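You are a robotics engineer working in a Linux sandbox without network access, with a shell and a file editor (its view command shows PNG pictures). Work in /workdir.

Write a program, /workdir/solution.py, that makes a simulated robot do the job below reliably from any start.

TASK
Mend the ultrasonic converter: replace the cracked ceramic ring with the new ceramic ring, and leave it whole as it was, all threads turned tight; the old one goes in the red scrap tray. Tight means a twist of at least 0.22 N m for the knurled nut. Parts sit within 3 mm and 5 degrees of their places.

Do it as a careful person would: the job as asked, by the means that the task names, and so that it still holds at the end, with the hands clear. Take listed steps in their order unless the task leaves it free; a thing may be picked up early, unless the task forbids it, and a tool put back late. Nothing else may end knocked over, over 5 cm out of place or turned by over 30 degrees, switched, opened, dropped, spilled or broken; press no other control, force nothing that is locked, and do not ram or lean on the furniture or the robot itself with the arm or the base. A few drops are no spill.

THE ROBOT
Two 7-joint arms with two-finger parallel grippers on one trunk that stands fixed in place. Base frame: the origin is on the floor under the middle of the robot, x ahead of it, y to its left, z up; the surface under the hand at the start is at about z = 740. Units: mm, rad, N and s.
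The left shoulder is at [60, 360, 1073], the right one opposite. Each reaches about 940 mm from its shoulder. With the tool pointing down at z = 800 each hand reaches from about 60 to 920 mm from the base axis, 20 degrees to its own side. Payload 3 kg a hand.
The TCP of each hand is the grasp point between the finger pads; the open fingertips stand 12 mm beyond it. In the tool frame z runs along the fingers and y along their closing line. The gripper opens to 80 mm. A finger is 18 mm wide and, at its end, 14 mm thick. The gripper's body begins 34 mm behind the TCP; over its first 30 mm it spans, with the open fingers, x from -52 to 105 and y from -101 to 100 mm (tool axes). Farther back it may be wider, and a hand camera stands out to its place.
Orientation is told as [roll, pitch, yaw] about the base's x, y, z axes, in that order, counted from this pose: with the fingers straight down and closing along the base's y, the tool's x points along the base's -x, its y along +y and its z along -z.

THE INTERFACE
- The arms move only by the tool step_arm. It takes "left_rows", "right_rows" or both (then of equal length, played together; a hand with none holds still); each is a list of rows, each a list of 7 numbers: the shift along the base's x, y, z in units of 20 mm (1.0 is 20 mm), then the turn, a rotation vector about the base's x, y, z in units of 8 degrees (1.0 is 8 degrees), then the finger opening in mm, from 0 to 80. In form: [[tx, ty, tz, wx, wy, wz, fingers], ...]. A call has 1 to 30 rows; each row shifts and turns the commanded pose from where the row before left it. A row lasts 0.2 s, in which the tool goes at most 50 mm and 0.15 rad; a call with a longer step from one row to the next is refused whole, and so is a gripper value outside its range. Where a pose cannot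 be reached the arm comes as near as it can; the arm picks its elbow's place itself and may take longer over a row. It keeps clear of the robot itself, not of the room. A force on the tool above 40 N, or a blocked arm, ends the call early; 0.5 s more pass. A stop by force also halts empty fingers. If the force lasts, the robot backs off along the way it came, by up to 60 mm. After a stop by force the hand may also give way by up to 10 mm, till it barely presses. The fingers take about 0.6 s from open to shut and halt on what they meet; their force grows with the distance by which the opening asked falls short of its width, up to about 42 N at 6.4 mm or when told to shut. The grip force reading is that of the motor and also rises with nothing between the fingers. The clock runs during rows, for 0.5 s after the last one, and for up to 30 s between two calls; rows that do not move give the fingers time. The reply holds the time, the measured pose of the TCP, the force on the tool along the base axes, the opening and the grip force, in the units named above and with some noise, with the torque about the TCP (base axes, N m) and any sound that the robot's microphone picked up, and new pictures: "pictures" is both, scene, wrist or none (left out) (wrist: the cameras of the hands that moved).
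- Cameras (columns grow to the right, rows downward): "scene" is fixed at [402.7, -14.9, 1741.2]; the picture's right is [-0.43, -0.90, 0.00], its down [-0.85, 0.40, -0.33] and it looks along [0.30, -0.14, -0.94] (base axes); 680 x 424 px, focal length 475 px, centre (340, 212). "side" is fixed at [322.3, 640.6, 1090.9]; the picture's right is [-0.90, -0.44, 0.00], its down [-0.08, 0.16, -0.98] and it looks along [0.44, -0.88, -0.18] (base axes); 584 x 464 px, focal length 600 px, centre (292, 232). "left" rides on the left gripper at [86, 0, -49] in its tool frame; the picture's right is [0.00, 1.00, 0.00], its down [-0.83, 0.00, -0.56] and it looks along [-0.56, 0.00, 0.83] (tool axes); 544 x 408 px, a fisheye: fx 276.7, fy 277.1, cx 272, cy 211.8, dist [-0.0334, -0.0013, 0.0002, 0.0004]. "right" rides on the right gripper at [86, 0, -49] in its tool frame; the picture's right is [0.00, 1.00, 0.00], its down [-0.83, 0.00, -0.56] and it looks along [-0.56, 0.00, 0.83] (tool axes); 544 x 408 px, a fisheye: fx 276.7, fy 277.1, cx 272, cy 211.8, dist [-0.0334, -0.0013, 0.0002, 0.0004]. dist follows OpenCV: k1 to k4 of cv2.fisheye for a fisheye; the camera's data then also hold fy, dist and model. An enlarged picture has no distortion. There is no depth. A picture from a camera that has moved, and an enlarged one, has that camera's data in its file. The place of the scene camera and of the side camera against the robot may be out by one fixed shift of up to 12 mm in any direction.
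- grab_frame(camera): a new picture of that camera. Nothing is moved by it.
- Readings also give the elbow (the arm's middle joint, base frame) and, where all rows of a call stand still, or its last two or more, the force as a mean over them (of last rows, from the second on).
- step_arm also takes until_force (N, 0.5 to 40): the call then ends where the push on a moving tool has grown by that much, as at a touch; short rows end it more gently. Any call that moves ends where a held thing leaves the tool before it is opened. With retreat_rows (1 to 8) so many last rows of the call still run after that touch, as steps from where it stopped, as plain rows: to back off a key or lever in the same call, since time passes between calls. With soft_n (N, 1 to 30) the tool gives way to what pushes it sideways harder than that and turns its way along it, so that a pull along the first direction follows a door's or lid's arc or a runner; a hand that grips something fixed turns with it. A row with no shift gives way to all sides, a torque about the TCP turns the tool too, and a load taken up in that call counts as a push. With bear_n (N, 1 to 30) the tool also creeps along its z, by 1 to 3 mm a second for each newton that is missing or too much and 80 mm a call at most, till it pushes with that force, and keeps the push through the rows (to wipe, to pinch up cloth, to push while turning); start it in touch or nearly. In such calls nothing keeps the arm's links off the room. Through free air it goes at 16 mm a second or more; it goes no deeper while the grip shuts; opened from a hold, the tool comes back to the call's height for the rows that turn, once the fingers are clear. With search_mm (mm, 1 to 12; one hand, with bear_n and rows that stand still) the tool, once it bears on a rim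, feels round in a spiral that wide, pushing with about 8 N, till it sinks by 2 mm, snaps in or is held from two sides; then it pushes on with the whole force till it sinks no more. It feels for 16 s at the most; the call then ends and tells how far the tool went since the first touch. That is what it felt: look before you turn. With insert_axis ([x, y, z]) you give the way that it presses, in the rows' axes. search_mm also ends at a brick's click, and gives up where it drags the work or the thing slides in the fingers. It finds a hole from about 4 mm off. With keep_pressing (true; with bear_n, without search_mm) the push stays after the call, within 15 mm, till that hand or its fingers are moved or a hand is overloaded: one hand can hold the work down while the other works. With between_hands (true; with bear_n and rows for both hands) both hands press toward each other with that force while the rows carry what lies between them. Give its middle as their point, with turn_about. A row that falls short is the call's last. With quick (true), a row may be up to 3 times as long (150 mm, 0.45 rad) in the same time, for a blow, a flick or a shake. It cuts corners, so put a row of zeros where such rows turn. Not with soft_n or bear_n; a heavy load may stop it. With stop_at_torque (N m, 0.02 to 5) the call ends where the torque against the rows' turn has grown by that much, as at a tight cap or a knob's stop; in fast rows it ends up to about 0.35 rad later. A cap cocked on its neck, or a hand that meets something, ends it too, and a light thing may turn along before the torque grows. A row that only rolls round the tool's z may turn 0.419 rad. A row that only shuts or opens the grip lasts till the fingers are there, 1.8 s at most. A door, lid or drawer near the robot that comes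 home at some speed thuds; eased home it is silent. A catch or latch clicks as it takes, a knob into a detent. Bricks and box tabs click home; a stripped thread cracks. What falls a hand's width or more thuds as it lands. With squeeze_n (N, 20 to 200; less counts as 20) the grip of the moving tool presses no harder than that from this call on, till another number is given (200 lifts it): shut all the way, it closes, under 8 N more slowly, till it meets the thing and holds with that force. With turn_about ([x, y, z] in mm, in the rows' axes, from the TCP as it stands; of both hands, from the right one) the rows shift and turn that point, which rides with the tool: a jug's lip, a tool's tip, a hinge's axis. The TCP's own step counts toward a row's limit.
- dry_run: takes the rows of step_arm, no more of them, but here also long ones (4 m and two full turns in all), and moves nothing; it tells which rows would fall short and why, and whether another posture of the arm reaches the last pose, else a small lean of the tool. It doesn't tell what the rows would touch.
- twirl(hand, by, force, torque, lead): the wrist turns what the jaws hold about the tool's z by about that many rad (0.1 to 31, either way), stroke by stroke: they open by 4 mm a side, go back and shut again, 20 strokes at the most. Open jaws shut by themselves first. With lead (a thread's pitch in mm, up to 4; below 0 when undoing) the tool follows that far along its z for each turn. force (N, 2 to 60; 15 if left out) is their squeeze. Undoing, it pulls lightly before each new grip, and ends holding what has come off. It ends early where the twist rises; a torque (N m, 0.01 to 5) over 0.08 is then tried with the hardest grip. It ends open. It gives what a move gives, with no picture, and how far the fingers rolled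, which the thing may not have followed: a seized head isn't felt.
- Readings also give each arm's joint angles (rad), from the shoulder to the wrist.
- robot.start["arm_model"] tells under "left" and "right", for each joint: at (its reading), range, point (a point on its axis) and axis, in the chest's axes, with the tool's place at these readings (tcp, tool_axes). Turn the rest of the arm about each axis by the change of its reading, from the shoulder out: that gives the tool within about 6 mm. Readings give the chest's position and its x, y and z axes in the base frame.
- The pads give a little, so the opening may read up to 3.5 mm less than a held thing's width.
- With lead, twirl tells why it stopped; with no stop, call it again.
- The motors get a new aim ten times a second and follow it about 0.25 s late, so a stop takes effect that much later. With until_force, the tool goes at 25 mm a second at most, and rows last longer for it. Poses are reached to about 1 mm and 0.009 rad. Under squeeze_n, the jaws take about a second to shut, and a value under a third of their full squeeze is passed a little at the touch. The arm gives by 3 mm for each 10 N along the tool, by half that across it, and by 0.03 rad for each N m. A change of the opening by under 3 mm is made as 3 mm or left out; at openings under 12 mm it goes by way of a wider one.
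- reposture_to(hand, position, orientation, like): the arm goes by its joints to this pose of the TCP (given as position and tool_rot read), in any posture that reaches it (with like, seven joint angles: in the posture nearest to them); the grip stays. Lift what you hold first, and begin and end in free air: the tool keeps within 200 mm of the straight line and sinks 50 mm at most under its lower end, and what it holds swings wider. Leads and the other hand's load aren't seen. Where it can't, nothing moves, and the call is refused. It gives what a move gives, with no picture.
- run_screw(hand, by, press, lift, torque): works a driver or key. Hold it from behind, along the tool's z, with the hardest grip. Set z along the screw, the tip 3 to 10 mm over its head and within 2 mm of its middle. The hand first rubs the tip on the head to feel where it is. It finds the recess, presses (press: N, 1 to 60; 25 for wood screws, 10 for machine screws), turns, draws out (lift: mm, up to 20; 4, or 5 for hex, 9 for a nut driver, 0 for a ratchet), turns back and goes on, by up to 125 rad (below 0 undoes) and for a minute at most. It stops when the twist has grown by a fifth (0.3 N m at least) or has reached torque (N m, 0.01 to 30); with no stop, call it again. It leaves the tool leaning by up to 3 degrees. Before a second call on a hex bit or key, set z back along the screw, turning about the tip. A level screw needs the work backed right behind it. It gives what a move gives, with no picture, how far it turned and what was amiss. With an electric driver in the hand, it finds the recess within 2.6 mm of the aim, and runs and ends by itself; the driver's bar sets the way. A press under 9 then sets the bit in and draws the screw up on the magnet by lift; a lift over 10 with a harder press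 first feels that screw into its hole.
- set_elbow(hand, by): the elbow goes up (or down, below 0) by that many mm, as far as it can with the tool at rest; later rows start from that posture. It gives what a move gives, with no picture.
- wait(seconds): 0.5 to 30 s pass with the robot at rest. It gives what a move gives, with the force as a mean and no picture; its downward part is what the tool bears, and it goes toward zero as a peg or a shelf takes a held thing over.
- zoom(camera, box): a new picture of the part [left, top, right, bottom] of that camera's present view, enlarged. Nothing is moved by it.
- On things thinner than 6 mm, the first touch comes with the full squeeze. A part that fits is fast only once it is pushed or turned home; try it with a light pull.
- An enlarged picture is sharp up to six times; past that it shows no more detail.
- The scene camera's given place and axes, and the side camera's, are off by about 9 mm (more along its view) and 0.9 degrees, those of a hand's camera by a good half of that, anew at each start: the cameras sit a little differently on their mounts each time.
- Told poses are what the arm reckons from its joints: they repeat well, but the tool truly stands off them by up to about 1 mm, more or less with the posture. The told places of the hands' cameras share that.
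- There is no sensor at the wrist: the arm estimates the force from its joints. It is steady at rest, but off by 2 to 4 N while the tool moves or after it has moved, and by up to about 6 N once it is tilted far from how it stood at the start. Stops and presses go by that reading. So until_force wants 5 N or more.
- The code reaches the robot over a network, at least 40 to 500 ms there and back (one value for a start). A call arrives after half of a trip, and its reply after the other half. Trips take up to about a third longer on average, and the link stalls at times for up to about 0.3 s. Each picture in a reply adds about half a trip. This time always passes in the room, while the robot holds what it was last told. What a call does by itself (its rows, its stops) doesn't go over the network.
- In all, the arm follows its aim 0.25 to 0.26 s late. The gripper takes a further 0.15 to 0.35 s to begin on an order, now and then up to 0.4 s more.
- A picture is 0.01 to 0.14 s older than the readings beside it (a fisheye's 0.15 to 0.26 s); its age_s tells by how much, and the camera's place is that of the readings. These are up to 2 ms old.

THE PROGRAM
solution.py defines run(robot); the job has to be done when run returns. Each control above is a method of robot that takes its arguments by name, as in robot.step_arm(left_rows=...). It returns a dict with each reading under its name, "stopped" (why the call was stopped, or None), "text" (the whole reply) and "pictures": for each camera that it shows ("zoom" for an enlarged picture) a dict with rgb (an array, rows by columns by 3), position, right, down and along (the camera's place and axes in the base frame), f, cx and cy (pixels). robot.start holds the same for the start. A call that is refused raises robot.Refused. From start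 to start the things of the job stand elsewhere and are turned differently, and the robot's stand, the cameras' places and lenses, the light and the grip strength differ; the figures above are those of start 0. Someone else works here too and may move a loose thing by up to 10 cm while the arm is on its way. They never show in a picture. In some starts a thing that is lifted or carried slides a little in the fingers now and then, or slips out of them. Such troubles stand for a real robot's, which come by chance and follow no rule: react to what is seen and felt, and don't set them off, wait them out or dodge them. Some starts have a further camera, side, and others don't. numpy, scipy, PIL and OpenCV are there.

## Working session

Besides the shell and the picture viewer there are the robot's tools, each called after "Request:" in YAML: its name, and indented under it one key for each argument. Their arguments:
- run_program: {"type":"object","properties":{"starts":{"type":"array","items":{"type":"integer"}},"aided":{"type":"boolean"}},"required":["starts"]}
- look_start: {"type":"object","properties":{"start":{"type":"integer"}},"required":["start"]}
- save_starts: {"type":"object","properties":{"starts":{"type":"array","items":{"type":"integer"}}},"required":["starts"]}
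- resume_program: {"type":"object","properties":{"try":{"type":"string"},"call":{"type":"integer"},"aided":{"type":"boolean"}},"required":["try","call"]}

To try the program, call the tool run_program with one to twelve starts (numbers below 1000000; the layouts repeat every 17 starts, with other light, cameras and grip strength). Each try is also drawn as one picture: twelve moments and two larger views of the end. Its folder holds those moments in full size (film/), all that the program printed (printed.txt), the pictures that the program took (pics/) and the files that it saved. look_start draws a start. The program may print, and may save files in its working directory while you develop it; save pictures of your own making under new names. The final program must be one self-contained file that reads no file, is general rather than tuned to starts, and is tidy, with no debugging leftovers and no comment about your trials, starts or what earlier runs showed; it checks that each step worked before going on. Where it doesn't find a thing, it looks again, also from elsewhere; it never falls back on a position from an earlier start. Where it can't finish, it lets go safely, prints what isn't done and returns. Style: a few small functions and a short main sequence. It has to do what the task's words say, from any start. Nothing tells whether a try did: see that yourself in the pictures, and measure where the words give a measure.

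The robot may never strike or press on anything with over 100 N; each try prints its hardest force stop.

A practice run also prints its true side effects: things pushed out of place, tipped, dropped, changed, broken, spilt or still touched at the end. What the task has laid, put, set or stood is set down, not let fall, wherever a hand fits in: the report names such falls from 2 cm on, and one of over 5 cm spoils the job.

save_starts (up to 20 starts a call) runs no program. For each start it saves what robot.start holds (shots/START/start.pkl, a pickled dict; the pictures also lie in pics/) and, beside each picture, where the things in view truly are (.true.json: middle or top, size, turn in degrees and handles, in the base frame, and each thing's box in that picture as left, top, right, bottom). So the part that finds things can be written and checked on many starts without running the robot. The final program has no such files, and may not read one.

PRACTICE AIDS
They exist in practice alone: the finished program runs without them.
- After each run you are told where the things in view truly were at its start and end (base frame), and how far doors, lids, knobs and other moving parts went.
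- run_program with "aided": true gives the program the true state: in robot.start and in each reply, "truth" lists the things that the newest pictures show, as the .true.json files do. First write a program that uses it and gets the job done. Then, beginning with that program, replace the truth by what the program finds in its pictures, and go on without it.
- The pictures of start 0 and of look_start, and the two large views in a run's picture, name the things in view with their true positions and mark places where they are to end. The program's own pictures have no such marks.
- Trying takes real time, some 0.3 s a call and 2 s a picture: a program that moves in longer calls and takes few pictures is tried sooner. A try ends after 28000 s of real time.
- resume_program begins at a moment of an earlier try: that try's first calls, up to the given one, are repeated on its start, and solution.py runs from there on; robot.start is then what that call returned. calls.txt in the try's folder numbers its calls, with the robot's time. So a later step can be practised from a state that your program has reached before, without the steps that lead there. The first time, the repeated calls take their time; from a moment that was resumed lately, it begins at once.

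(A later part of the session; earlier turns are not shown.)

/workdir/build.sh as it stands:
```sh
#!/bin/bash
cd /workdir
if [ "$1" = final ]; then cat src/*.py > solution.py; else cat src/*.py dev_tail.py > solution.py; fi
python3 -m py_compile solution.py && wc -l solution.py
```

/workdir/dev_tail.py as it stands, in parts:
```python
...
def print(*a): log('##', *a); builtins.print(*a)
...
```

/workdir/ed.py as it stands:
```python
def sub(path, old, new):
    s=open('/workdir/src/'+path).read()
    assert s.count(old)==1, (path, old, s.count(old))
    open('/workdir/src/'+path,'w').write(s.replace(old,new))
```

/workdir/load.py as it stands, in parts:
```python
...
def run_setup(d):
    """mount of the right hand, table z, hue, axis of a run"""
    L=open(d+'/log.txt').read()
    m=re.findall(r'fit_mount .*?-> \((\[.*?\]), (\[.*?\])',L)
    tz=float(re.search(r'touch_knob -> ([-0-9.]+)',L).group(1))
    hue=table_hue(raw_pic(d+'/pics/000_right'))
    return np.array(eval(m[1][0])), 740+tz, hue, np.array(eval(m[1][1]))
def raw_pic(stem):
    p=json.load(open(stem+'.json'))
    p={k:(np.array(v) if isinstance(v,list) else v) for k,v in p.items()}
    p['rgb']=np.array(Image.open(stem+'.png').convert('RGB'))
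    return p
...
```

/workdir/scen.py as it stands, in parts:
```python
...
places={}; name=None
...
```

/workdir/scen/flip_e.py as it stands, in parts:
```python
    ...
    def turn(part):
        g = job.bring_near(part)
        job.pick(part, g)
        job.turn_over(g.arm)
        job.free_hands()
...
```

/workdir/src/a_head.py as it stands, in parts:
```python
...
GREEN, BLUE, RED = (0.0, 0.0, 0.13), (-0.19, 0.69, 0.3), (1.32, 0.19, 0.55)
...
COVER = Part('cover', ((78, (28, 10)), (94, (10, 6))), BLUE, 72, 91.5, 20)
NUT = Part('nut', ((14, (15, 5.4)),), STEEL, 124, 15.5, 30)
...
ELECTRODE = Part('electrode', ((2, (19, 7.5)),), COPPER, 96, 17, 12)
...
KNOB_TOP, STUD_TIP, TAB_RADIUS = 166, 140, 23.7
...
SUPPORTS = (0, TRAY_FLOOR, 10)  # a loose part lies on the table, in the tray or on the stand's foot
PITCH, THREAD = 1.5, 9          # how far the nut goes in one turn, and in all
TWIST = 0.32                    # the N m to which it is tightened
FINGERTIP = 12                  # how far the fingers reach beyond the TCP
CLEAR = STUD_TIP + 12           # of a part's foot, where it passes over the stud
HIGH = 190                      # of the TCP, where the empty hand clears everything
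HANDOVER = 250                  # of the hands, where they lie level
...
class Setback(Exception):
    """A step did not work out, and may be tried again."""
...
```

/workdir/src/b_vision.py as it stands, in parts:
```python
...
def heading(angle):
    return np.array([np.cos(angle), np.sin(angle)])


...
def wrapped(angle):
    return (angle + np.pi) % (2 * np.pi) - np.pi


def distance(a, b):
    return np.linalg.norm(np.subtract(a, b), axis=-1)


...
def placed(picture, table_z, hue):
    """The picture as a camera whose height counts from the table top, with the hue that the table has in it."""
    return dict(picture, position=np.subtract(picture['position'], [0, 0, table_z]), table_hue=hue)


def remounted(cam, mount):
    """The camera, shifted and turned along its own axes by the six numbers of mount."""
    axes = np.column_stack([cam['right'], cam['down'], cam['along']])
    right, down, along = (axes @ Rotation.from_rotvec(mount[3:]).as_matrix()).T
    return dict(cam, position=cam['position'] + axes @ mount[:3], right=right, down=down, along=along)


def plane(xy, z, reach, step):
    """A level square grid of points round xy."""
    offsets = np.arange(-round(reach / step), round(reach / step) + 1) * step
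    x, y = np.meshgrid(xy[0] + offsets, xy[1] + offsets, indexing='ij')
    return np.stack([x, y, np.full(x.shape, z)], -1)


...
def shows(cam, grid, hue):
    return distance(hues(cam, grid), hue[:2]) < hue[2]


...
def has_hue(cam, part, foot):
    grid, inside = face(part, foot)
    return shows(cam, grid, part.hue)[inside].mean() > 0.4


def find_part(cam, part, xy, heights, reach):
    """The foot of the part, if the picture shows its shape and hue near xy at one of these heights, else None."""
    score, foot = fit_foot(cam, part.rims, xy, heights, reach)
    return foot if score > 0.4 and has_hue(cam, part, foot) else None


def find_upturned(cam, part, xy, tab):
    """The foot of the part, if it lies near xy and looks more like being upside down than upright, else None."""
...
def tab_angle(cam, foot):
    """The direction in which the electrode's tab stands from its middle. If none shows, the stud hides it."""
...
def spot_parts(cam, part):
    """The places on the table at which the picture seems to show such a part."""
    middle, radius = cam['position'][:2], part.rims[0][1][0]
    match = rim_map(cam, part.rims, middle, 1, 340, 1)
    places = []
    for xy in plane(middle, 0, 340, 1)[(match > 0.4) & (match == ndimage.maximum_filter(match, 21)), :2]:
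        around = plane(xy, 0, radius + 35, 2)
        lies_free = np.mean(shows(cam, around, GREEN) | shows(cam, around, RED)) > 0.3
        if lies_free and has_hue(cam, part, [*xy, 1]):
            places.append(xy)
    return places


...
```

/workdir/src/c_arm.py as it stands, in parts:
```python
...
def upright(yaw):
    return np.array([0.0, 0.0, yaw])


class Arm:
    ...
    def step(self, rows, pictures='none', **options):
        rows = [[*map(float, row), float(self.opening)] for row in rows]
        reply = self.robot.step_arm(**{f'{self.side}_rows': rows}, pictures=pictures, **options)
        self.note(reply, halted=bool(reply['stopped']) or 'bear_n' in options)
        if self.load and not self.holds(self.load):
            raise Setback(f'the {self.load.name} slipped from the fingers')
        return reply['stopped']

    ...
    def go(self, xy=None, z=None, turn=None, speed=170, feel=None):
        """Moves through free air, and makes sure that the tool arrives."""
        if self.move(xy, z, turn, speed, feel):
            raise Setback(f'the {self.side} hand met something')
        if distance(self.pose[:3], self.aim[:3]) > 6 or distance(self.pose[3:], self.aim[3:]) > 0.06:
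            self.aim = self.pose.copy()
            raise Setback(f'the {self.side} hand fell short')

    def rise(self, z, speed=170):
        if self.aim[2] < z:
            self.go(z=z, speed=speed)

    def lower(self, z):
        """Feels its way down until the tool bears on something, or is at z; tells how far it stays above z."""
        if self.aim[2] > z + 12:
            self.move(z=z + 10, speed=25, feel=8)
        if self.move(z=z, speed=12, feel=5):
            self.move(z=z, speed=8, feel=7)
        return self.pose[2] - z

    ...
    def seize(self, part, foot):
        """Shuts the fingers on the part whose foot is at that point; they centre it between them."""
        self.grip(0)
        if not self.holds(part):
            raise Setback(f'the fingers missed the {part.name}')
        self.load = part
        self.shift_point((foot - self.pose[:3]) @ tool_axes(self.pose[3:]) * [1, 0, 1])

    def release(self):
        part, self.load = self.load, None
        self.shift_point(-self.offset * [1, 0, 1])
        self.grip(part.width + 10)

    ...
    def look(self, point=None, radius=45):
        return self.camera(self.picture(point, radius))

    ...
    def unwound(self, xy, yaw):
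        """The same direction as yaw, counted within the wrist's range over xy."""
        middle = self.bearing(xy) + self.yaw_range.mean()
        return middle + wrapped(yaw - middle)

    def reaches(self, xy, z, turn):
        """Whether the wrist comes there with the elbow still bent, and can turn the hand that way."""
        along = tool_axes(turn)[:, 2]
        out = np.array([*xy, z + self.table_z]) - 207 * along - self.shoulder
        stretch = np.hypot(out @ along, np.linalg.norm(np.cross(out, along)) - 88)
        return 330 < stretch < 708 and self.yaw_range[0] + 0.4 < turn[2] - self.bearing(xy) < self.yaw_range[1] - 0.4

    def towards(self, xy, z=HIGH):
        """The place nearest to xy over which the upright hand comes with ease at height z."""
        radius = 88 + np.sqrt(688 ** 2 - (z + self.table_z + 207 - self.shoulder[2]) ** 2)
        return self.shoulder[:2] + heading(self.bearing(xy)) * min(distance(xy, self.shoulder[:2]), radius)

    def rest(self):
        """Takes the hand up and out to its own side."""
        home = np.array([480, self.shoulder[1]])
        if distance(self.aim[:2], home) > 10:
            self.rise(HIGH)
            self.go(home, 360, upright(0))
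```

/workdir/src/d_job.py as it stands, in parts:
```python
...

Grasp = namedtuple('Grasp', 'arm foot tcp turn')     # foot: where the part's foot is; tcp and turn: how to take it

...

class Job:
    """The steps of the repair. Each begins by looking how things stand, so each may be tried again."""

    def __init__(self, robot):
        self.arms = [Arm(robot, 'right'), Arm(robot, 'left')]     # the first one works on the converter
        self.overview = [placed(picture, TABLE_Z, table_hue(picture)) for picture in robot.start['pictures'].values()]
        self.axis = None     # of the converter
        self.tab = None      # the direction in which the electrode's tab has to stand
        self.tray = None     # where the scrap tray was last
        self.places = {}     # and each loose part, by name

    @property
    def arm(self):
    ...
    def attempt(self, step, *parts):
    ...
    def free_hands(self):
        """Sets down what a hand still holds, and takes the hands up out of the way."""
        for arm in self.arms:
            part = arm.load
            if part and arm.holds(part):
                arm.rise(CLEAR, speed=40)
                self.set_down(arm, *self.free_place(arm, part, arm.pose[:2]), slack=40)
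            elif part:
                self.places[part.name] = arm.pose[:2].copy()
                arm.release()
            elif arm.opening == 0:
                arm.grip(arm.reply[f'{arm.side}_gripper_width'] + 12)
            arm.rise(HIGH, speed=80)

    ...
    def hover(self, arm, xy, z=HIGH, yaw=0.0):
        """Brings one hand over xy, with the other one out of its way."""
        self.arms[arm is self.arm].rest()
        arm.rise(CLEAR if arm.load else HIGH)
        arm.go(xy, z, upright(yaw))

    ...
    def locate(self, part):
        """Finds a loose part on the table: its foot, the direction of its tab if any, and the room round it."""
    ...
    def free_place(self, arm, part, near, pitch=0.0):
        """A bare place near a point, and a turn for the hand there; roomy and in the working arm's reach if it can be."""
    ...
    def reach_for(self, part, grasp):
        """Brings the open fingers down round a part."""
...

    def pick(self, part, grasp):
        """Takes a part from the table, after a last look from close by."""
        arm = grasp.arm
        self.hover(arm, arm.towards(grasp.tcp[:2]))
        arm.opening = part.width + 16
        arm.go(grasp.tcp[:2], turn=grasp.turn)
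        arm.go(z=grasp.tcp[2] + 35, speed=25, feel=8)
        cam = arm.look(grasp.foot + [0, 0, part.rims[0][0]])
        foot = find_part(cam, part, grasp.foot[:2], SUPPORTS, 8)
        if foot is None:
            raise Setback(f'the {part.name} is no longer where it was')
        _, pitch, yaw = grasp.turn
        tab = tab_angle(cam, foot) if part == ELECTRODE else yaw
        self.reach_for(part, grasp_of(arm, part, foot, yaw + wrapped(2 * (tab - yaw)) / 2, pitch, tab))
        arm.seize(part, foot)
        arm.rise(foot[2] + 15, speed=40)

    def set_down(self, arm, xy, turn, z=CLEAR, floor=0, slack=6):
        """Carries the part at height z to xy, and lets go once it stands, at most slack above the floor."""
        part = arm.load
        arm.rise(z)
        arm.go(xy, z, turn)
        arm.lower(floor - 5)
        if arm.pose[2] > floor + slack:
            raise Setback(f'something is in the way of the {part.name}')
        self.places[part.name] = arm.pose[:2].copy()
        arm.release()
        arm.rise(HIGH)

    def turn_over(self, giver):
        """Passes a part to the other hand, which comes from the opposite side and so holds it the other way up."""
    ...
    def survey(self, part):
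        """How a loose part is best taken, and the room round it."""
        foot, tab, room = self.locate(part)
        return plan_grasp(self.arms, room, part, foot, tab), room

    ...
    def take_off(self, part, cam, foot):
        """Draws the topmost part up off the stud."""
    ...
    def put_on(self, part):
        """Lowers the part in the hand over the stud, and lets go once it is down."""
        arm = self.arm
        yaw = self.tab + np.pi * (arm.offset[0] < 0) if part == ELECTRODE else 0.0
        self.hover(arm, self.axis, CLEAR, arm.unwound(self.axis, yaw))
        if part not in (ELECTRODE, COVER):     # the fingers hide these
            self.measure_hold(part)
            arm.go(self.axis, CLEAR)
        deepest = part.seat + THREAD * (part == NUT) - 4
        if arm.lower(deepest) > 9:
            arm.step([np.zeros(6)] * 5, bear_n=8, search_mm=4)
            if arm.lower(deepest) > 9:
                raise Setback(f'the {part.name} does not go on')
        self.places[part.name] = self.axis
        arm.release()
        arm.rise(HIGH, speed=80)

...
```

```bash
cd /workdir && python3 - <<'E'
from ed import sub
s=open('src/d_job.py').read()
a=s.index("    def pick(self"); b=s.index("    def set_down(self")
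s=s[:a]+'''    def pick(self, part, grasp):
        """Takes a part from the table, after a last look from close by."""
        arm, tab, (_, pitch, yaw) = grasp.arm, grasp.tab, grasp.turn
        self.failed_yaws.append(yaw)
        self.hover(arm, arm.towards(grasp.tcp[:2]))
        arm.opening = part.width + 16
        arm.go(grasp.tcp[:2], turn=grasp.turn)
        arm.go(z=grasp.tcp[2] + 35, speed=25, feel=8)
        cam = arm.look(grasp.foot + [0, 0, part.rims[0][0]])
        upturned = find_upturned(cam, part, grasp.foot[:2], tab)
        foot = find_part(cam, part, grasp.foot[:2], SUPPORTS, 8) if upturned is None else upturned
        if foot is None:
            raise Setback(f'the {part.name} is no longer where it was')
        if part == ELECTRODE and upturned is None:
            tab = tab_angle(cam, foot)
            yaw += wrapped(2 * (tab - yaw)) / 2
        self.reach_for(part, grasp_of(arm, part, foot, yaw, pitch, tab, TAB_RADIUS + 5 * (upturned is not None)))
        arm.seize(part, foot)
        self.failed_yaws.clear()
        arm.rise(foot[2] + 15, speed=40)
        if upturned is not None:
            self.turn_over(arm)
            raise Setback(f'the {part.name} lay upside down')

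'''+s[b:]
a=s.index("Grasp = namedtuple"); b=s.index("class Job:")
s=s[:a]+'''# foot and tab: how the part lies; tcp and turn: how the arm takes it.
Grasp = namedtuple('Grasp', 'arm foot tab tcp turn')


def grasp_of(arm, part, foot, yaw, pitch=0.0, tab=0.0, tab_radius=TAB_RADIUS):
    """The electrode is taken by its tab, everything else round its middle."""
    xy = foot[:2] + (tab_radius * heading(tab) if part == ELECTRODE else 0)
    z = foot[2] + part.grip + 3 * (pitch != 0)
    return Grasp(arm, foot, tab, np.array([*xy, z]), np.array([0, pitch, arm.unwound(xy, yaw)]))


def plan_grasp(arms, room, part, foot, tab=0.0, pitches=(0, -0.2, -0.35, 0.35, 0.6), failed_yaws=()):
    """The grasp that is within reach and keeps well clear; upright and with the first arm where that will do."""
    yaws = (tab + np.pi, tab) if part == ELECTRODE else np.radians(np.arange(-180, 180, 10))
    options = []
    for arm, yaw, pitch in product(arms, yaws, pitches):
        grasp = grasp_of(arm, part, foot, yaw, pitch, tab)
        if all(arm.reaches(grasp.tcp[:2], z, grasp.turn) for z in (grasp.tcp[2], HIGH)):
            clearance = min(room.clearance(grasp.tcp[:2], grasp.turn, part.width), 10)
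            failures = sum(abs(wrapped(yaw - failed)) < 0.4 for failed in failed_yaws)
            cost = 8 * (arm is not arms[0]) + 5 * (pitch != 0) + 10 * abs(pitch) + abs(grasp.turn[2]) + 4 * failures
            options.append((clearance - cost, grasp))
    if not options:
        raise Setback(f'the {part.name} is out of reach')
    return max(options, key=lambda option: option[0])[1]


'''+s[b:]
open('src/d_job.py','w').write(s)
sub('d_job.py',"return plan_grasp(self.arms, room, part, foot, tab), room","return plan_grasp(self.arms, room, part, foot, tab, failed_yaws=self.failed_yaws), room")
sub('d_job.py',"""        self.axis = None     # of the converter
        self.tab = None      # the direction in which the electrode's tab has to stand
        self.tray = None     # where the scrap tray was last
        self.places = {}     # and each loose part, by name
""","""        self.axis = None          # of the converter
        self.tab = None           # the direction in which the electrode's tab has to stand
        self.tray = None          # where the scrap tray was last
        self.places = {}          # and each loose part, by name
        self.failed_yaws = []     # of the grasps since the last one that held
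""")
sub('d_job.py',"""        deepest = part.seat + THREAD * (part == NUT) - 4
        if arm.lower(deepest) > 9:
            arm.step([np.zeros(6)] * 5, bear_n=8, search_mm=4)
            if arm.lower(deepest) > 9:
""","""        highest = THREAD_START + 3.5 if part == NUT else part.seat + 5
        if arm.lower(highest - 9) > 9:
            arm.step([np.zeros(6)] * 5, bear_n=8, search_mm=4)
            if arm.lower(highest - 9) > 9:
""")
sub('a_head.py',"""PITCH, THREAD = 1.5, 9          # how far the nut goes in one turn, and in all
""","""THREAD_START = 133              # where the nut's foot rests before it is turned
PITCH = 1.5                     # how far the nut goes in one turn
""")
sub('b_vision.py',"""        if lies_free and has_hue(cam, part, [*xy, 1]):""","""        is_knob = part != COVER and shows(cam, plane(xy, 0, radius + 8, 2), BLUE).mean() > 0.3
        if lies_free and not is_knob and has_hue(cam, part, [*xy, 1]):""")
E
grep -n "THREAD" src/*.py
cat > t_knob.py <<'E'
exec(open('load.py').read())
for d in ('runs/027_start37','runs/027_start29'):
    mount,tz,hue,axis=run_setup(d)
    fs=sorted(glob.glob(d+'/pics/*_right.png'))
    for f in fs[-60::2]:
        cam=remounted(placed(raw_pic(f[:-4]),tz,hue),mount)
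        if 270<cam['position'][2]<290:
            print(f[-13:-10], np.round(cam['position'][:2]), [np.round(p).tolist() for p in spot_parts(cam,NUT)])
E
python3 t_knob.py
```

```text
src/a_head.py:37:THREAD_START = 133              # where the nut's foot rests before it is turned
src/d_job.py:351:        highest = THREAD_START + 3.5 if part == NUT else part.seat + 5
303 [522. 134.] []
315 [521. 133.] []
343 [ 544. -318.] [[609.0, -228.0], [731.0, -74.0], [833.0, -318.0]]
362 [ 543. -318.] [[609.0, -228.0], [731.0, -74.0], [833.0, -319.0]]
388 [ 682. -348.] [[733.0, -73.0], [802.0, -72.0], [834.0, -318.0]]
416 [ 743. -315.] [[733.0, -72.0], [802.0, -71.0], [833.0, -317.0]]
446 [ 523. -228.] [[608.0, -229.0], [730.0, -73.0]]
464 [ 524. -228.] [[594.0, -156.0], [731.0, -73.0]]
468 [ 507. -155.] [[593.0, -155.0], [729.0, -73.0]]
500 [666. -17.] [[733.0, -70.0], [863.0, -32.0], [864.0, -1.0]]
503 [666. -17.] [[863.0, -32.0], [865.0, -2.0]]
508 [ 703. -140.] [[733.0, -71.0], [802.0, -70.0]]
511 [ 703. -140.] [[733.0, -71.0]]
521 [ 533. -140.] [[730.0, -72.0]]
526 [557.  49.] []
530 [545. -37.] [[729.0, -70.0]]
539 [551.   2.] [[729.0, -70.0]]
547 [547. -15.] [[729.0, -69.0]]
555 [550.  -7.] [[729.0, -70.0]]
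563 [548. -11.] []
572 [549.  -9.] [[729.0, -70.0]]
028 [ 667. -105.] [[735.0, -121.0]]
```

```bash
cd /workdir && cat > scen/rest.py <<'E'
def scenario(job):
    for part in PARTS:
        job.attempt(job.install, part)
E
(cat scen/rest.py; echo "PARTS = [NEW_RING]") > scen/tmp.py && python3 scen.py runs/027_start29 250 scen/tmp.py
```

```text
1008 solution.py
{'new ring': [664.8, -64.1], 'cover': [640.9, 67.5], 'nut': [632.1, -131.4], 'back block': [611.0, -211.9], 'upper ring': [610.6, -322.2], 'electrode': [821.5, -370.9], 'lower ring': [708.8, -251.6]}
```

Request:
resume_program:
  try: "027_start29"
  call: 250
  aided: true

```text
start 29: the program ran to its end; ended at 645 s after 61 calls; force stops 0; side effects: none; picture: runs/031_start29/film.png
truly, at the start (base frame, mm): ceramic ring middle [664.0, -63.0, 744.0], turned -67.0 degrees; converter cover middle [770.0, -60.0, 859.0], turned -90.0 degrees; red scrap tray top [710.0, -250.0, 744.0], turned -90.0 degrees; scrap tray middle [710.0, -250.0, 755.0], turned -90.0 degrees
truly, at the end (base frame, mm): ceramic ring middle [771.0, -59.0, 832.0], turned -56.0 degrees; copper electrode middle [818.0, -370.0, 749.0], turned -178.0 degrees; ceramic ring middle [610.0, -321.0, 744.0], turned -89.0 degrees; steel back block middle [610.0, -211.0, 749.0], turned -90.0 degrees; knurled nut middle [631.0, -130.0, 747.0], turned 86.0 degrees; converter cover middle [580.0, -71.0, 787.0], turned -90.0 degrees; cracked ceramic ring middle [708.0, -251.0, 748.0], turned -89.0 degrees; red scrap tray top [710.0, -250.0, 744.0], turned -90.0 degrees; scrap tray middle [710.0, -250.0, 755.0], turned -90.0 degrees
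The converter is mended.
```

```bash
cd /workdir && (cat scen/rest.py; echo "PARTS = [ELECTRODE]") > scen/tmp.py && python3 scen.py runs/027_start36 330 scen/tmp.py
```

```text
1008 solution.py
{'new ring': [659.7, 97.4], 'cover': [608.9, -60.9], 'nut': [627.2, 160.6], 'back block': [695.0, -98.8], 'upper ring': [607.4, -329.4], 'electrode': [761.8, -414.7], 'lower ring': [708.1, -250.9]}
```

Request:
resume_program:
  try: "027_start36"
  call: 330
  aided: true

```text
start 36: the program ran to its end; ended at 796 s after 62 calls; force stops 0; side effects: none; picture: runs/032_start36/film.png
truly, at the start (base frame, mm): ceramic ring middle [739.0, 91.0, 744.0], turned 44.0 degrees; converter cover middle [770.0, -60.0, 859.0], turned -90.0 degrees; red scrap tray top [710.0, -250.0, 744.0], turned -90.0 degrees; scrap tray middle [710.0, -250.0, 755.0], turned -90.0 degrees
truly, at the end (base frame, mm): ceramic ring middle [771.0, -60.0, 832.0], turned 45.0 degrees; copper electrode middle [766.0, -60.0, 845.0], turned -180.0 degrees; ceramic ring middle [609.0, -330.0, 744.0], turned -91.0 degrees; steel back block middle [696.0, -99.0, 749.0], turned -103.0 degrees; knurled nut middle [629.0, 160.0, 747.0], turned 78.0 degrees; converter cover middle [610.0, -61.0, 787.0], turned -90.0 degrees; cracked ceramic ring middle [709.0, -251.0, 748.0], turned -89.0 degrees; red scrap tray top [710.0, -250.0, 744.0], turned -90.0 degrees; scrap tray middle [710.0, -250.0, 755.0], turned -90.0 degrees
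Setback: the electrode lay upside down
The converter is mended.
```

```bash
cd /workdir && (cat scen/rest.py; echo "PARTS = [NUT, COVER]") > scen/tmp.py && python3 scen.py runs/027_start37 417 scen/tmp.py
```

```text
1008 solution.py
{'new ring': [618.0, 193.2], 'cover': [608.7, -9.4], 'nut': [609.3, -227.9], 'back block': [830.4, -316.9], 'upper ring': [768.5, -348.0], 'electrode': [628.2, -318.4], 'lower ring': [706.8, -198.2]}
```

Request:
resume_program:
  try: "027_start37"
  call: 417
  aided: true

```text
start 37: the program ran to its end; ended at 1320 s after 142 calls; force stops 0; side effects: none; picture: runs/033_start37/film.png
truly, at the start (base frame, mm): ceramic ring middle [669.0, 180.0, 744.0], turned -176.0 degrees; converter cover middle [770.0, -10.0, 859.0], turned -90.0 degrees; red scrap tray top [710.0, -200.0, 744.0], turned -90.0 degrees; scrap tray middle [710.0, -200.0, 755.0], turned -90.0 degrees
truly, at the end (base frame, mm): ceramic ring middle [770.0, -10.0, 832.0], turned -177.0 degrees; copper electrode middle [767.0, -10.0, 845.0], turned 180.0 degrees; ceramic ring middle [770.0, -10.0, 842.0], turned -90.0 degrees; steel back block middle [771.0, -10.0, 855.0], turned -92.0 degrees; knurled nut middle [770.0, -10.0, 871.0], turned 133.0 degrees; converter cover middle [770.0, -10.0, 859.0], turned -90.0 degrees; cracked ceramic ring middle [708.0, -199.0, 748.0], turned -88.0 degrees; red scrap tray top [710.0, -200.0, 744.0], turned -90.0 degrees; scrap tray middle [710.0, -200.0, 755.0], turned -90.0 degrees
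Setback: the nut lay upside down
Setback: the nut slipped from the fingers
The converter is mended.
```

```bash
cd /workdir && grep -v "zoom$" runs/031_start29/log.txt | grep -v "  true\|step_" | cut -c1-170 | head -50; echo; grep -v "zoom$" runs/033_start37/log.txt | grep -v "step_" | sed 's/true.*\(nut [^|]*\).*/true \1/' | cut -c1-150 | head -70
```

```text
> install new ring
>> bring_near new ring
>>> survey new ring
>>>> locate new ring
===== spot_parts new ring -> ([610.1, -320.4], [675.1, 19.6], [709.1, -254.4]) 0.2s
===== fit_foot ((8, (19, 7.5))) [675.1, 19.6] -> (0.98, [675.7, 20.2, 0.0]) 0.1s
>>>>> locate new ring
====== spot_parts new ring -> ([609.9, -319.3], [674.9, 19.7], [708.9, -255.3]) 0.2s
====== fit_foot ((8, (19, 7.5))) [674.9, 19.7] -> (0.98, [675.6, 20.4, 0.0]) 0.1s
===== locate -> ([675.6, 20.4, 0.0], 0.0, .) 
==== locate -> ([675.6, 20.4, 0.0], 0.0, .) 
==== plan_grasp (right, left) new ring -> Grasp(right [675.6, 20.4, 0.0] [675.6, 20.4, 14.5] [0.0, 0.0, -60.0]) 0.1s
=== survey -> (Grasp(right [675.6, 20.4, 0.0] [675.6, 20.4, 14.5] [0.0, 0.0, -60.0]), .) 
>>> survey cover
>>>> locate cover
===== spot_parts cover -> ([641.0, 67.7]) 0.4s
===== fit_foot ((78, (28, 10)), (94, (10, 6))) [641.0, 67.7] -> (0.59, [640.5, 67.5, 0.0]) 0.1s
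==== locate -> ([640.5, 67.5, 0.0], 0.0, .) 
==== plan_grasp (right, left) cover -> Grasp(right [640.5, 67.5, 0.0] [640.5, 67.5, 91.5] [0.0, 0.0, 0.0]) 0.1s
=== survey -> (Grasp(right [640.5, 67.5, 0.0] [640.5, 67.5, 91.5] [0.0, 0.0, 0.0]), .) 
>>> relocate cover Grasp(right [640.5, 67.5, 0.0] [640.5, 67.5, 91.5] [0.0, 0.0, 0.0])
>>>> free_place right cover [640.5, 67.5] 0.0
==== free_place -> ([580.5, -72.5], [0.0, 0.0, 0.0]) 
>>>> pick cover Grasp(right [640.5, 67.5, 0.0] [640.5, 67.5, 91.5] [0.0, 0.0, 0.0])
===== fit_foot ((78, (28, 10)), (94, (10, 6))) [640.5, 67.5] -> (0.64, [640.9, 67.6, 0.0]) 0.1s
>>>>> reach_for cover Grasp(right [640.9, 67.6, 0.0] [640.9, 67.6, 91.5] [0.0, 0.0, 0.0])
>>>> set_down right [580.5, -72.5] [0.0, 0.0, 0.0] 35
>>> survey new ring
>>>> locate new ring
===== spot_parts new ring -> ([609.9, -319.9], [674.9, 20.1], [708.9, -254.9]) 0.2s
===== fit_foot ((8, (19, 7.5))) [674.9, 20.1] -> (0.98, [675.4, 20.5, 0.0]) 0.1s
==== locate -> ([675.4, 20.5, 0.0], 0.0, .) 
==== plan_grasp (right, left) new ring -> Grasp(right [675.4, 20.5, 0.0] [675.4, 20.5, 14.5] [0.0, 0.0, -10.0]) 0.1s
=== survey -> (Grasp(right [675.4, 20.5, 0.0] [675.4, 20.5, 14.5] [0.0, 0.0, -10.0]), .) 
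== bring_near -> Grasp(right [675.4, 20.5, 0.0] [675.4, 20.5, 14.5] [0.0, 0.0, -10.0]) 
>> pick new ring Grasp(right [675.4, 20.5, 0.0] [675.4, 20.5, 14.5] [0.0, 0.0, -10.0])
=== fit_foot ((8, (19, 7.5))) [675.4, 20.5] -> (0.97, [675.3, 19.9, 0.0]) 0.0s
>>> reach_for new ring Grasp(right [675.3, 19.9, 0.0] [675.3, 19.9, 14.5] [0.0, 0.0, -10.0])
>> put_on new ring
>>> measure_hold new ring
==== fit_foot ((8, (19, 7.5))) [770.7, -61.7] -> (0.73, [770.4, -62.7, 152.1]) 0.2s
>> confirm new ring
>>> on_stud new ring
==== fit_foot ((8, (19, 7.5))) [770.6, -61.2] -> (0.62, [770.9, -60.1, 88.0]) 0.5s
=== on_stud -> (., [770.9, -60.1, 88.0]) 
== confirm -> (., [770.9, -60.1, 88.0]) 
## The converter is mended.
> withdraw

> install nut
>> bring_near nut
>>> survey nut
>>>> locate nut
===== spot_parts nut -> ([593.5, -156.0], [730.5, -73.0]) 0.2s
           true nut 595,-155 z0 y-56 TILT 180 
===== fit_foot ((14, (15, 5.4))) [593.5, -156.0] -> (0.83, [593.6, -155.3, 0.0]) 0.1s
>>>>> locate nut
====== spot_parts nut -> ([592.7, -155.3], [728.7, -72.3]) 0.2s
           true nut 595,-155 z0 y-56 TILT 180 
====== fit_foot ((14, (15, 5.4))) [592.7, -155.3] -> (0.92, [593.1, -154.4, 0.0]) 0.0s
===== locate -> ([593.1, -154.4, 0.0], 0.0, .) 
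==== locate -> ([593.1, -154.4, 0.0], 0.0, .) 
==== plan_grasp (right, left) nut -> Grasp(right [593.1, -154.4, 0.0] [593.1, -154.4, 15.5] [0.0, 0.0, 0.0]) 0.1s
=== survey -> (Grasp(right [593.1, -154.4, 0.0] [593.1, -154.4, 15.5] [0.0, 0.0, 0.0]), .) 
== bring_near -> Grasp(right [593.1, -154.4, 0.0] [593.1, -154.4, 15.5] [0.0, 0.0, 0.0]) 
>> pick nut Grasp(right [593.1, -154.4, 0.0] [593.1, -154.4, 15.5] [0.0, 0.0, 0.0])
           true nut 595,-155 z0 y-56 TILT 180 
=== fit_foot ((10.3, (15)), (14, (5.4))) [593.1, -154.4] -> (0.91, [594.5, -154.8, 0.0]) 0.1s
=== fit_foot ((14, (15, 5.4))) [593.1, -154.4] -> (0.48, [590.9, -154.6, 0.0]) 0.0s
>>> reach_for nut Grasp(right [594.5, -154.8, 0.0] [594.5, -154.8, 15.5] [0.0, 0.0, 0.0])
>>> turn_over right
## Setback: the nut lay upside down
> free_place left nut [598.5, -14.3]
= free_place -> ([608.5, 145.7], [0.0, 0.0, 0.0]) 
> set_down left [608.5, 145.7] [0.0, 0.0, 0.0]
> install nut
>> bring_near nut
>>> survey nut
>>>> locate nut
===== spot_parts nut -> ([606.4, 144.8]) 0.2s
           true nut 609,145 z0 y139 
===== fit_foot ((14, (15, 5.4))) [606.4, 144.8] -> (0.96, [607.5, 145.5, 0.0]) 0.0s
==== locate -> ([607.5, 145.5, 0.0], 0.0, .) 
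==== plan_grasp (right, left) nut -> Grasp(right [607.5, 145.5, 0.0] [607.5, 145.5, 15.5] [0.0, 0.0, 0.0]) 0.1s
=== survey -> (Grasp(right [607.5, 145.5, 0.0] [607.5, 145.5, 15.5] [0.0, 0.0, 0.0]), .) 
== bring_near -> Grasp(right [607.5, 145.5, 0.0] [607.5, 145.5, 15.5] [0.0, 0.0, 0.0]) 
>> pick nut Grasp(right [607.5, 145.5, 0.0] [607.5, 145.5, 15.5] [0.0, 0.0, 0.0])
           true nut 609,145 z0 y139 
=== fit_foot ((10.3, (15)), (14, (5.4))) [607.5, 145.5] -> (0.54, [607.9, 145.4, 0.0]) 0.1s
=== fit_foot ((14, (15, 5.4))) [607.5, 145.5] -> (0.96, [607.9, 145.4, 0.0]) 0.0s
=== fit_foot ((14, (15, 5.4))) [607.5, 145.5] -> (0.96, [607.9, 145.4, 0.0]) 0.0s
>>> reach_for nut Grasp(right [607.9, 145.4, 0.0] [607.9, 145.4, 15.5] [0.0, 0.0, 0.0])
>> put_on nut
## Setback: the nut slipped from the fingers
> install nut
>> bring_near nut
>>> survey nut
>>>> locate nut
===== spot_parts nut -> ([603.9, 145.9]) 0.2s
           true nut 607,146 z0 y136 
===== fit_foot ((14, (15, 5.4))) [603.9, 145.9] -> (0.96, [605.1, 146.2, 0.0]) 0.1s
==== locate -> ([605.1, 146.2, 0.0], 0.0, .) 
==== plan_grasp (right, left) nut -> Grasp(right [605.1, 146.2, 0.0] [605.1, 146.2, 15.5] [0.0, 0.0, 0.0]) 0.1s
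=== survey -> (Grasp(right [605.1, 146.2, 0.0] [605.1, 146.2, 15.5] [0.0, 0.0, 0.0]), .) 
== bring_near -> Grasp(right [605.1, 146.2, 0.0] [605.1, 146.2, 15.5] [0.0, 0.0, 0.0]) 
>> pick nut Grasp(right [605.1, 146.2, 0.0] [605.1, 146.2, 15.5] [0.0, 0.0, 0.0])
           true nut 607,146 z0 y136 
=== fit_foot ((10.3, (15)), (14, (5.4))) [605.1, 146.2] -> (0.54, [605.5, 146.3, 0.0]) 0.1s
=== fit_foot ((14, (15, 5.4))) [605.1, 146.2] -> (0.96, [605.5, 146.2, 0.0]) 0.0s
=== fit_foot ((14, (15, 5.4))) [605.1, 146.2] -> (0.96, [605.5, 146.2, 0.0]) 0.0s
>>> reach_for nut Grasp(right [605.5, 146.2, 0.0] [605.5, 146.2, 15.5] [0.0, 0.0, 0.0])
>> put_on nut
>>> measure_hold nut
           true nut 770,-10 z152 y135 
==== fit_foot ((14, (15, 5.4))) [768.3, -9.6] -> (0.74, [770.3, -8.8, 150.5]) 0.1s
>> confirm nut
>>> on_stud nut
           true nut 770,-10 z133 y136 
==== fit_foot ((14, (15, 5.4))) [768.9, -9.4] -> (0.82, [768.8, -9.3, 133.0]) 0.2s
```

```bash
cd /workdir && python3 - <<'E'
from ed import sub
sub('d_job.py','''        """Sets down what a hand still holds, and takes the hands up out of the way."""
        for arm in self.arms:
''','''        """Opens the empty hands, sets down what a hand still holds, and takes the hands up out of the way."""
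        for arm in sorted(self.arms, key=lambda arm: arm.load is not None):
''')
E
sed -n '/def turn_over/,/def take_off/p' src/d_job.py; awk 'length>125{print FILENAME": "FNR": "length}' src/*.py; wc -l src/*.py
```

```text
    def turn_over(self, giver):
        """Passes a part to the other hand, which comes from the opposite side and so holds it the other way up."""
        part, taker = giver.load, self.arms[giver is self.arm]
        taken = part._replace(width=2 * part.rims[0][1][0])     # by the rim, where the giver's fingers are not
        taker.opening = taken.width + 18
        meeting = np.array([self.axis[0] - 170, 0])
        for arm, twist in ((taker, np.pi / 4 if part == ELECTRODE else -np.pi / 4), (giver, np.pi / 4)):
            side = np.sign(arm.shoulder[1])
            arm.rise(CLEAR)
            arm.go(meeting + [0, side * 250], HANDOVER, [-side * np.pi / 2, twist, 0])
        away = np.array([0, np.sign(taker.shoulder[1])])
        giver.go(meeting)
        taker.go(meeting + 40 * away)
        taker.go(meeting - 2 * away, speed=15, feel=8)
        taker.seize(taken, taker.pose[:3] - [*(FINGERTIP * away), 0])
        giver.release()
        giver.go(giver.aim[:2] - 50 * away, speed=60)
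        giver.rest()
        taker.go(turn=upright(0))

    def survey(self, part):
        """How a loose part is best taken, and the room round it."""
        foot, tab, room = self.locate(part)
        return plan_grasp(self.arms, room, part, foot, tab, failed_yaws=self.failed_yaws), room

    def relocate(self, part, grasp, room):
        """Moves a loose part to a free place, close above the table if the way is clear."""
        place, turn = self.free_place(grasp.arm, part, grasp.foot[:2], grasp.turn[1])
        self.pick(part, grasp)
        way = zip(np.linspace(grasp.foot[:2], place, 20), np.linspace(grasp.turn, turn, 20))
        clear = all(room.clearance(*pose, part.width) > 0 for pose in way)
        self.set_down(grasp.arm, place, turn, 35 if clear else KNOB_TOP + 12)

    def bring_near(self, part):
        """The working arm's upright grasp on a loose part; where there is none, the part or the cover is first moved."""
        for _ in range(4):
            grasp, room = self.survey(part)
            cramped = room.clearance(grasp.tcp[:2], grasp.turn, part.width) < 3
            if cramped and part != COVER and distance(self.places.get(COVER.name, np.inf), grasp.foot[:2]) < 140:
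                self.relocate(COVER, *self.survey(COVER))
            elif grasp.arm is not self.arm or grasp.turn[1] != 0:
                self.relocate(part, grasp, room)
            else:
                return grasp
        raise Setback(f'the {part.name} stays out of easy reach')

    def take_off(self, part, cam, foot):
   52 src/a_head.py
  261 src/b_vision.py
  164 src/c_arm.py
  477 src/d_job.py
  954 total
```

```bash
cd /workdir && python3 - <<'E'
s=open('src/d_job.py').read()
a=s.index("    def turn_over(self"); b=s.index("    def take_off(self")
s=s[:a]+'''    def turn_over(self, giver):
        """Passes a part to the other hand, which comes from the opposite side and so holds it the other way up."""
        part, taker = giver.load, self.arms[giver is self.arm]
        taken = part._replace(width=2 * part.rims[0][1][0])     # by the rim, where the giver's fingers are not
        meeting, side = np.array([self.axis[0] - 170, 0]), np.array([0, np.sign(taker.shoulder[1])])
        giver.rise(CLEAR)
        giver.go(meeting - 200 * side, HANDOVER, [side[1] * np.pi / 2, np.pi / 4, 0])
        giver.go(meeting)
        taker.opening = taken.width + 18
        taker.go(meeting + 200 * side, HANDOVER, [-side[1] * np.pi / 2, np.pi / 4 * (1 if part == ELECTRODE else -1), 0])
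        taker.go(meeting + 40 * side)
        taker.go(meeting - 2 * side, speed=15, feel=8)
        taker.seize(taken, taker.pose[:3] - [*(FINGERTIP * side), 0])
        giver.release()
        giver.go(giver.aim[:2] - 50 * side, speed=60)
        giver.rest()
        taker.go(turn=upright(0))

    def survey(self, part):
        """How a loose part is best taken, and the room round it."""
        foot, tab, room = self.locate(part)
        return plan_grasp(self.arms, room, part, foot, tab, failed_yaws=self.failed_yaws), room

    def relocate(self, part, grasp, room):
        """Moves a loose part to a free place, close above the table if the way is clear."""
        place, turn = self.free_place(grasp.arm, part, grasp.foot[:2], grasp.turn[1])
        self.pick(part, grasp)
        way = zip(np.linspace(grasp.foot[:2], place, 20), np.linspace(grasp.turn, turn, 20))
        clear = all(room.clearance(*pose, part.width) > 0 for pose in way)
        self.set_down(grasp.arm, place, turn, 35 if clear else KNOB_TOP + 12)

    def bring_near(self, part):
        """The working arm's upright grasp on a loose part; where there is none, the cover or the part is first moved."""
        grasp, room = self.survey(part)
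        by_cover = part != COVER and distance(self.places.get(COVER.name, np.inf), grasp.foot[:2]) < 140
        if by_cover and room.clearance(grasp.tcp[:2], grasp.turn, part.width) < 3:
            self.relocate(COVER, *self.survey(COVER))
            grasp, room = self.survey(part)
        for _ in range(2):
            if grasp.arm is self.arm and grasp.turn[1] == 0:
                return grasp
            self.relocate(part, grasp, room)
            grasp, room = self.survey(part)
        raise Setback(f'the {part.name} stays out of easy reach')

'''+s[b:]
open('src/d_job.py','w').write(s)
E
cat > scen/left_gives.py <<'E'
def scenario(job):
    def left(part):
        foot, tab, room = job.locate(part)
        job.pick(part, plan_grasp(job.arms[1:], room, part, foot, tab))
    global TRIES
    TRIES = 1
    try: job.attempt(left, NUT)
    except Unfinished: pass
    job.free_hands()
    job.locate(NUT)
E
python3 scen.py runs/027_start37 417 scen/left_gives.py
```

```text
1007 solution.py
{'new ring': [618.0, 193.2], 'cover': [608.7, -9.4], 'nut': [609.3, -227.9], 'back block': [830.4, -316.9], 'upper ring': [768.5, -348.0], 'electrode': [628.2, -318.4], 'lower ring': [706.8, -198.2]}
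```

Request:
resume_program:
  try: "027_start37"
  call: 417
  aided: true

```text
start 37: the program ran to its end; ended at 984 s after 44 calls; force stops 0; side effects: none; picture: runs/034_start37/film.png
truly, at the start (base frame, mm): ceramic ring middle [669.0, 180.0, 744.0], turned -176.0 degrees; converter cover middle [770.0, -10.0, 859.0], turned -90.0 degrees; red scrap tray top [710.0, -200.0, 744.0], turned -90.0 degrees; scrap tray middle [710.0, -200.0, 755.0], turned -90.0 degrees
truly, at the end (base frame, mm): ceramic ring middle [770.0, -10.0, 832.0], turned -177.0 degrees; copper electrode middle [767.0, -10.0, 845.0], turned 180.0 degrees; ceramic ring middle [770.0, -10.0, 842.0], turned -90.0 degrees; steel back block middle [771.0, -10.0, 855.0], turned -91.0 degrees; knurled nut middle [609.0, 144.0, 747.0], turned -35.0 degrees; converter cover middle [610.0, -10.0, 787.0], turned -90.0 degrees; cracked ceramic ring middle [708.0, -199.0, 748.0], turned -88.0 degrees; red scrap tray top [710.0, -200.0, 744.0], turned -90.0 degrees; scrap tray middle [710.0, -200.0, 755.0], turned -90.0 degrees
Setback: the nut lay upside down
The converter is mended.
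```

```bash
cd /workdir && grep -v "zoom$" runs/034_start37/log.txt | sed 's/true.*\(nut [^|]*\).*/true \1/' | cut -c1-190 | sed -n 14,75p
```

```text
=== fit_foot ((14, (15, 5.4))) [592.7, -154.9] -> (0.93, [593.1, -154.4, 0.0]) 0.0s
== locate -> ([593.1, -154.4, 0.0], 0.0, .) 
= locate -> ([593.1, -154.4, 0.0], 0.0, .) 
= plan_grasp (left) nut -> Grasp(left [593.1, -154.4, 0.0] [593.1, -154.4, 15.5] [0.0, 0.0, 0.0]) 0.0s
> pick nut Grasp(left [593.1, -154.4, 0.0] [593.1, -154.4, 15.5] [0.0, 0.0, 0.0])
         9 t=903 r step_ 9x->40  p=[480.2, -360.6, 359.4] r=[-0.1, 0.1, -0.2] F=[1.1, 0.1, -0.2] w=40.0/0.0   
        10 t=907 l step_ 17x->80  p=[593.0, -152.8, 189.0] r=[0.4, -0.1, -0.1] F=[-0.5, 0.0, 1.4] w=80.0/0.1   
        11 t=909 l step_ 1x->46  p=[592.9, -154.5, 189.2] r=[0.2, -0.2, -0.1] F=[0.6, -0.5, -0.1] w=46.1/0.1   
        12 t=915 l step_ 28x->46 {'until_force': 8} p=[592.7, -155.0, 49.3] r=[-0.3, -0.2, -0.1] F=[0.5, -2.4, 0.4] w=46.1/0.0   
        13 t=916 l step_ 1x->46 {'pictures': 'wrist'} p=[592.7, -154.8, 49.5] r=[-0.3, -0.2, -0.1] F=[0.5, -2.4, 0.4] w=46.1/0.1   
           true nut 595,-155 z0 y-56 TILT 180 
== fit_foot ((10.3, (15)), (14, (5.4))) [593.1, -154.4] -> (0.94, [594.3, -154.3, 0.0]) 0.1s
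== fit_foot ((14, (15, 5.4))) [593.1, -154.4] -> (0.5, [590.7, -154.2, 0.0]) 0.0s
>> reach_for nut Grasp(left [594.3, -154.3, 0.0] [594.3, -154.3, 15.5] [0.0, 0.0, 0.0])
        15 t=918 l step_ 1x->46  p=[593.8, -154.6, 49.5] r=[-0.3, -0.2, -0.1] F=[0.1, -1.2, 1.6] w=46.1/0.3   
        16 t=919 l step_ 3x->46 {'until_force': 8} p=[594.9, -154.1, 38.9] r=[0.3, -0.1, -0.1] F=[-1.1, -1.7, 0.7] w=46.1/0.0   
        17 t=920 l step_ 3x->46 {'until_force': 8} p=[594.0, -154.4, 25.0] r=[0.2, 0.3, 0.4] F=[-0.2, -1.8, 0.6] w=46.1/0.0   
        18 t=922 l step_ 5x->46 {'until_force': 5} p=[593.9, -154.0, 14.2] r=[0.0, 0.0, 0.0] F=[0.9, -0.5, 0.7] w=46.1/0.1   
        19 t=924 l step_ 1x->0  p=[594.0, -153.7, 13.9] r=[0.0, 0.0, 0.1] F=[1.1, -0.5, 0.7] w=29.0/45.0   
        20 t=925 l step_ 2x->0  p=[594.1, -154.5, 28.4] r=[0.0, 0.0, 0.1] F=[0.7, -2.0, -1.4] w=29.0/44.4   
>> turn_over left
        21 t=927 l step_ 5x->0  p=[594.0, -154.9, 166.3] r=[0.0, 0.1, 0.0] F=[1.3, -2.7, -0.8] w=29.0/44.8   
        22 t=931 l step_ 17x->0  p=[598.9, 214.8, 249.7] r=[-90.1, 45.0, -0.2] F=[0.0, -1.4, 0.5] w=29.0/45.1   
        23 t=933 l step_ 6x->0  p=[598.2, 14.6, 249.6] r=[-90.1, 44.9, 0.2] F=[-0.4, -0.7, 1.4] w=29.0/45.2   
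        24 t=938 r step_ 17x->48  p=[599.4, -200.6, 248.4] r=[89.9, -44.9, -0.1] F=[0.4, -3.5, 1.2] w=48.0/0.0   
        25 t=940 r step_ 5x->48  p=[599.3, -40.7, 249.2] r=[90.0, -44.9, 0.0] F=[1.5, -3.2, 1.7] w=48.0/0.0   
        26 t=944 r step_ 15x->48 {'until_force': 8} p=[599.2, 0.5, 249.4] r=[90.0, -44.9, 0.0] F=[0.6, -3.5, 0.7] w=48.0/0.0   
        27 t=946 r step_ 1x->0  p=[599.7, 0.7, 248.9] r=[90.0, -44.9, -0.1] F=[1.7, -4.8, 1.0] w=29.0/45.4   
        28 t=947 l step_ 1x->40  p=[598.2, 15.2, 249.4] r=[-90.1, 44.9, 0.2] F=[1.1, -0.5, 1.8] w=39.8/0.2   
        29 t=949 l step_ 5x->40  p=[598.5, 65.1, 249.4] r=[-90.0, 45.0, -0.1] F=[0.7, -1.4, 1.8] w=39.8/0.1   
        30 t=953 l step_ 17x->40  p=[479.1, 361.1, 358.1] r=[0.1, 0.1, -0.2] F=[1.0, -3.3, -0.4] w=39.8/0.0   
        31 t=958 r step_ 17x->0  p=[598.6, 14.0, 260.4] r=[0.0, 0.1, -0.2] F=[-2.2, 0.9, -2.4] w=29.0/44.6   
## Setback: the nut lay upside down
> free_place right nut [598.6, 14.0]
        32 t=959 r step_ 2x->0  p=[598.4, 14.4, 311.1] r=[0.0, 0.1, -0.1] F=[-1.6, -0.1, -2.7] w=29.0/44.7   
        33 t=960 r step_ 1x->0 {'pictures': 'wrist'} p=[598.4, 14.5, 310.7] r=[0.0, 0.1, -0.1] F=[-1.8, -0.2, -2.5] w=29.0/44.9   
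= free_place -> ([608.6, 144.0], [0.0, 0.0, 0.0]) 
> set_down right [608.6, 144.0] [0.0, 0.0, 0.0]
        34 t=963 r step_ 6x->0  p=[608.3, 144.3, 162.0] r=[0.0, 0.0, -0.2] F=[-0.7, -0.4, -1.0] w=29.0/44.9   
        35 t=969 r step_ 30x->0 {'until_force': 8} p=[608.7, 144.0, 15.3] r=[0.0, 0.1, -0.2] F=[-1.0, 0.6, -1.5] w=29.0/44.7   
        36 t=971 r step_ 5x->0 {'until_force': 5} p=[608.6, 144.0, 13.5] r=[-0.1, 0.1, -0.2] F=[-1.4, -0.1, -0.5] w=29.0/45.1 stopped in row 4 (right hand): the force on the tool changed by 
        37 t=972 r step_ 5x->0 {'until_force': 7} p=[608.6, 144.3, 13.5] r=[-0.1, 0.1, 0.3] F=[-1.2, 0.0, 0.5] w=29.0/45.4 stopped in row 4 (right hand): the force on the tool changed by as 
        38 t=974 r step_ 1x->40  p=[608.6, 144.3, 13.5] r=[-0.1, 0.1, 0.3] F=[-1.1, 0.1, 0.3] w=40.0/0.1   
        39 t=976 r step_ 6x->40  p=[608.8, 143.5, 189.2] r=[-0.1, 0.1, 0.3] F=[-0.3, -1.0, -0.8] w=40.0/0.1   
> locate nut
        40 t=977 r step_ 1x->40  p=[608.5, 144.7, 218.1] r=[0.1, -0.3, -0.2] F=[-1.2, 1.2, -1.9] w=40.0/0.0   
        41 t=978 r step_ 1x->40 {'pictures': 'wrist'} p=[608.5, 144.8, 218.9] r=[0.2, -0.1, -0.2] F=[-0.3, -0.6, -0.4] w=40.0/0.0   
== spot_parts nut -> ([606.8, 145.1]) 0.2s
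        42 t=979 r step_ 1x->40 {'pictures': 'wrist'} p=[608.5, 144.8, 218.9] r=[0.2, -0.1, -0.2] F=[-0.3, -0.6, -0.5] w=40.0/0.1   
           true nut 609,144 z0 y-35 
== fit_foot ((14, (15, 5.4))) [606.8, 145.1] -> (0.96, [607.7, 145.2, 0.0]) 0.1s
= locate -> ([607.7, 145.2, 0.0], 0.0, .) 
## The converter is mended.
> withdraw
        44 t=984 r step_ 16x->40  p=[480.3, -359.6, 359.3] r=[0.0, -0.4, 0.0] F=[1.7, 0.9, -1.1] w=40.0/0.1   
```

```bash
cd /workdir && ./build.sh && cp -r src src_bak_035
```

```text
1007 solution.py
```

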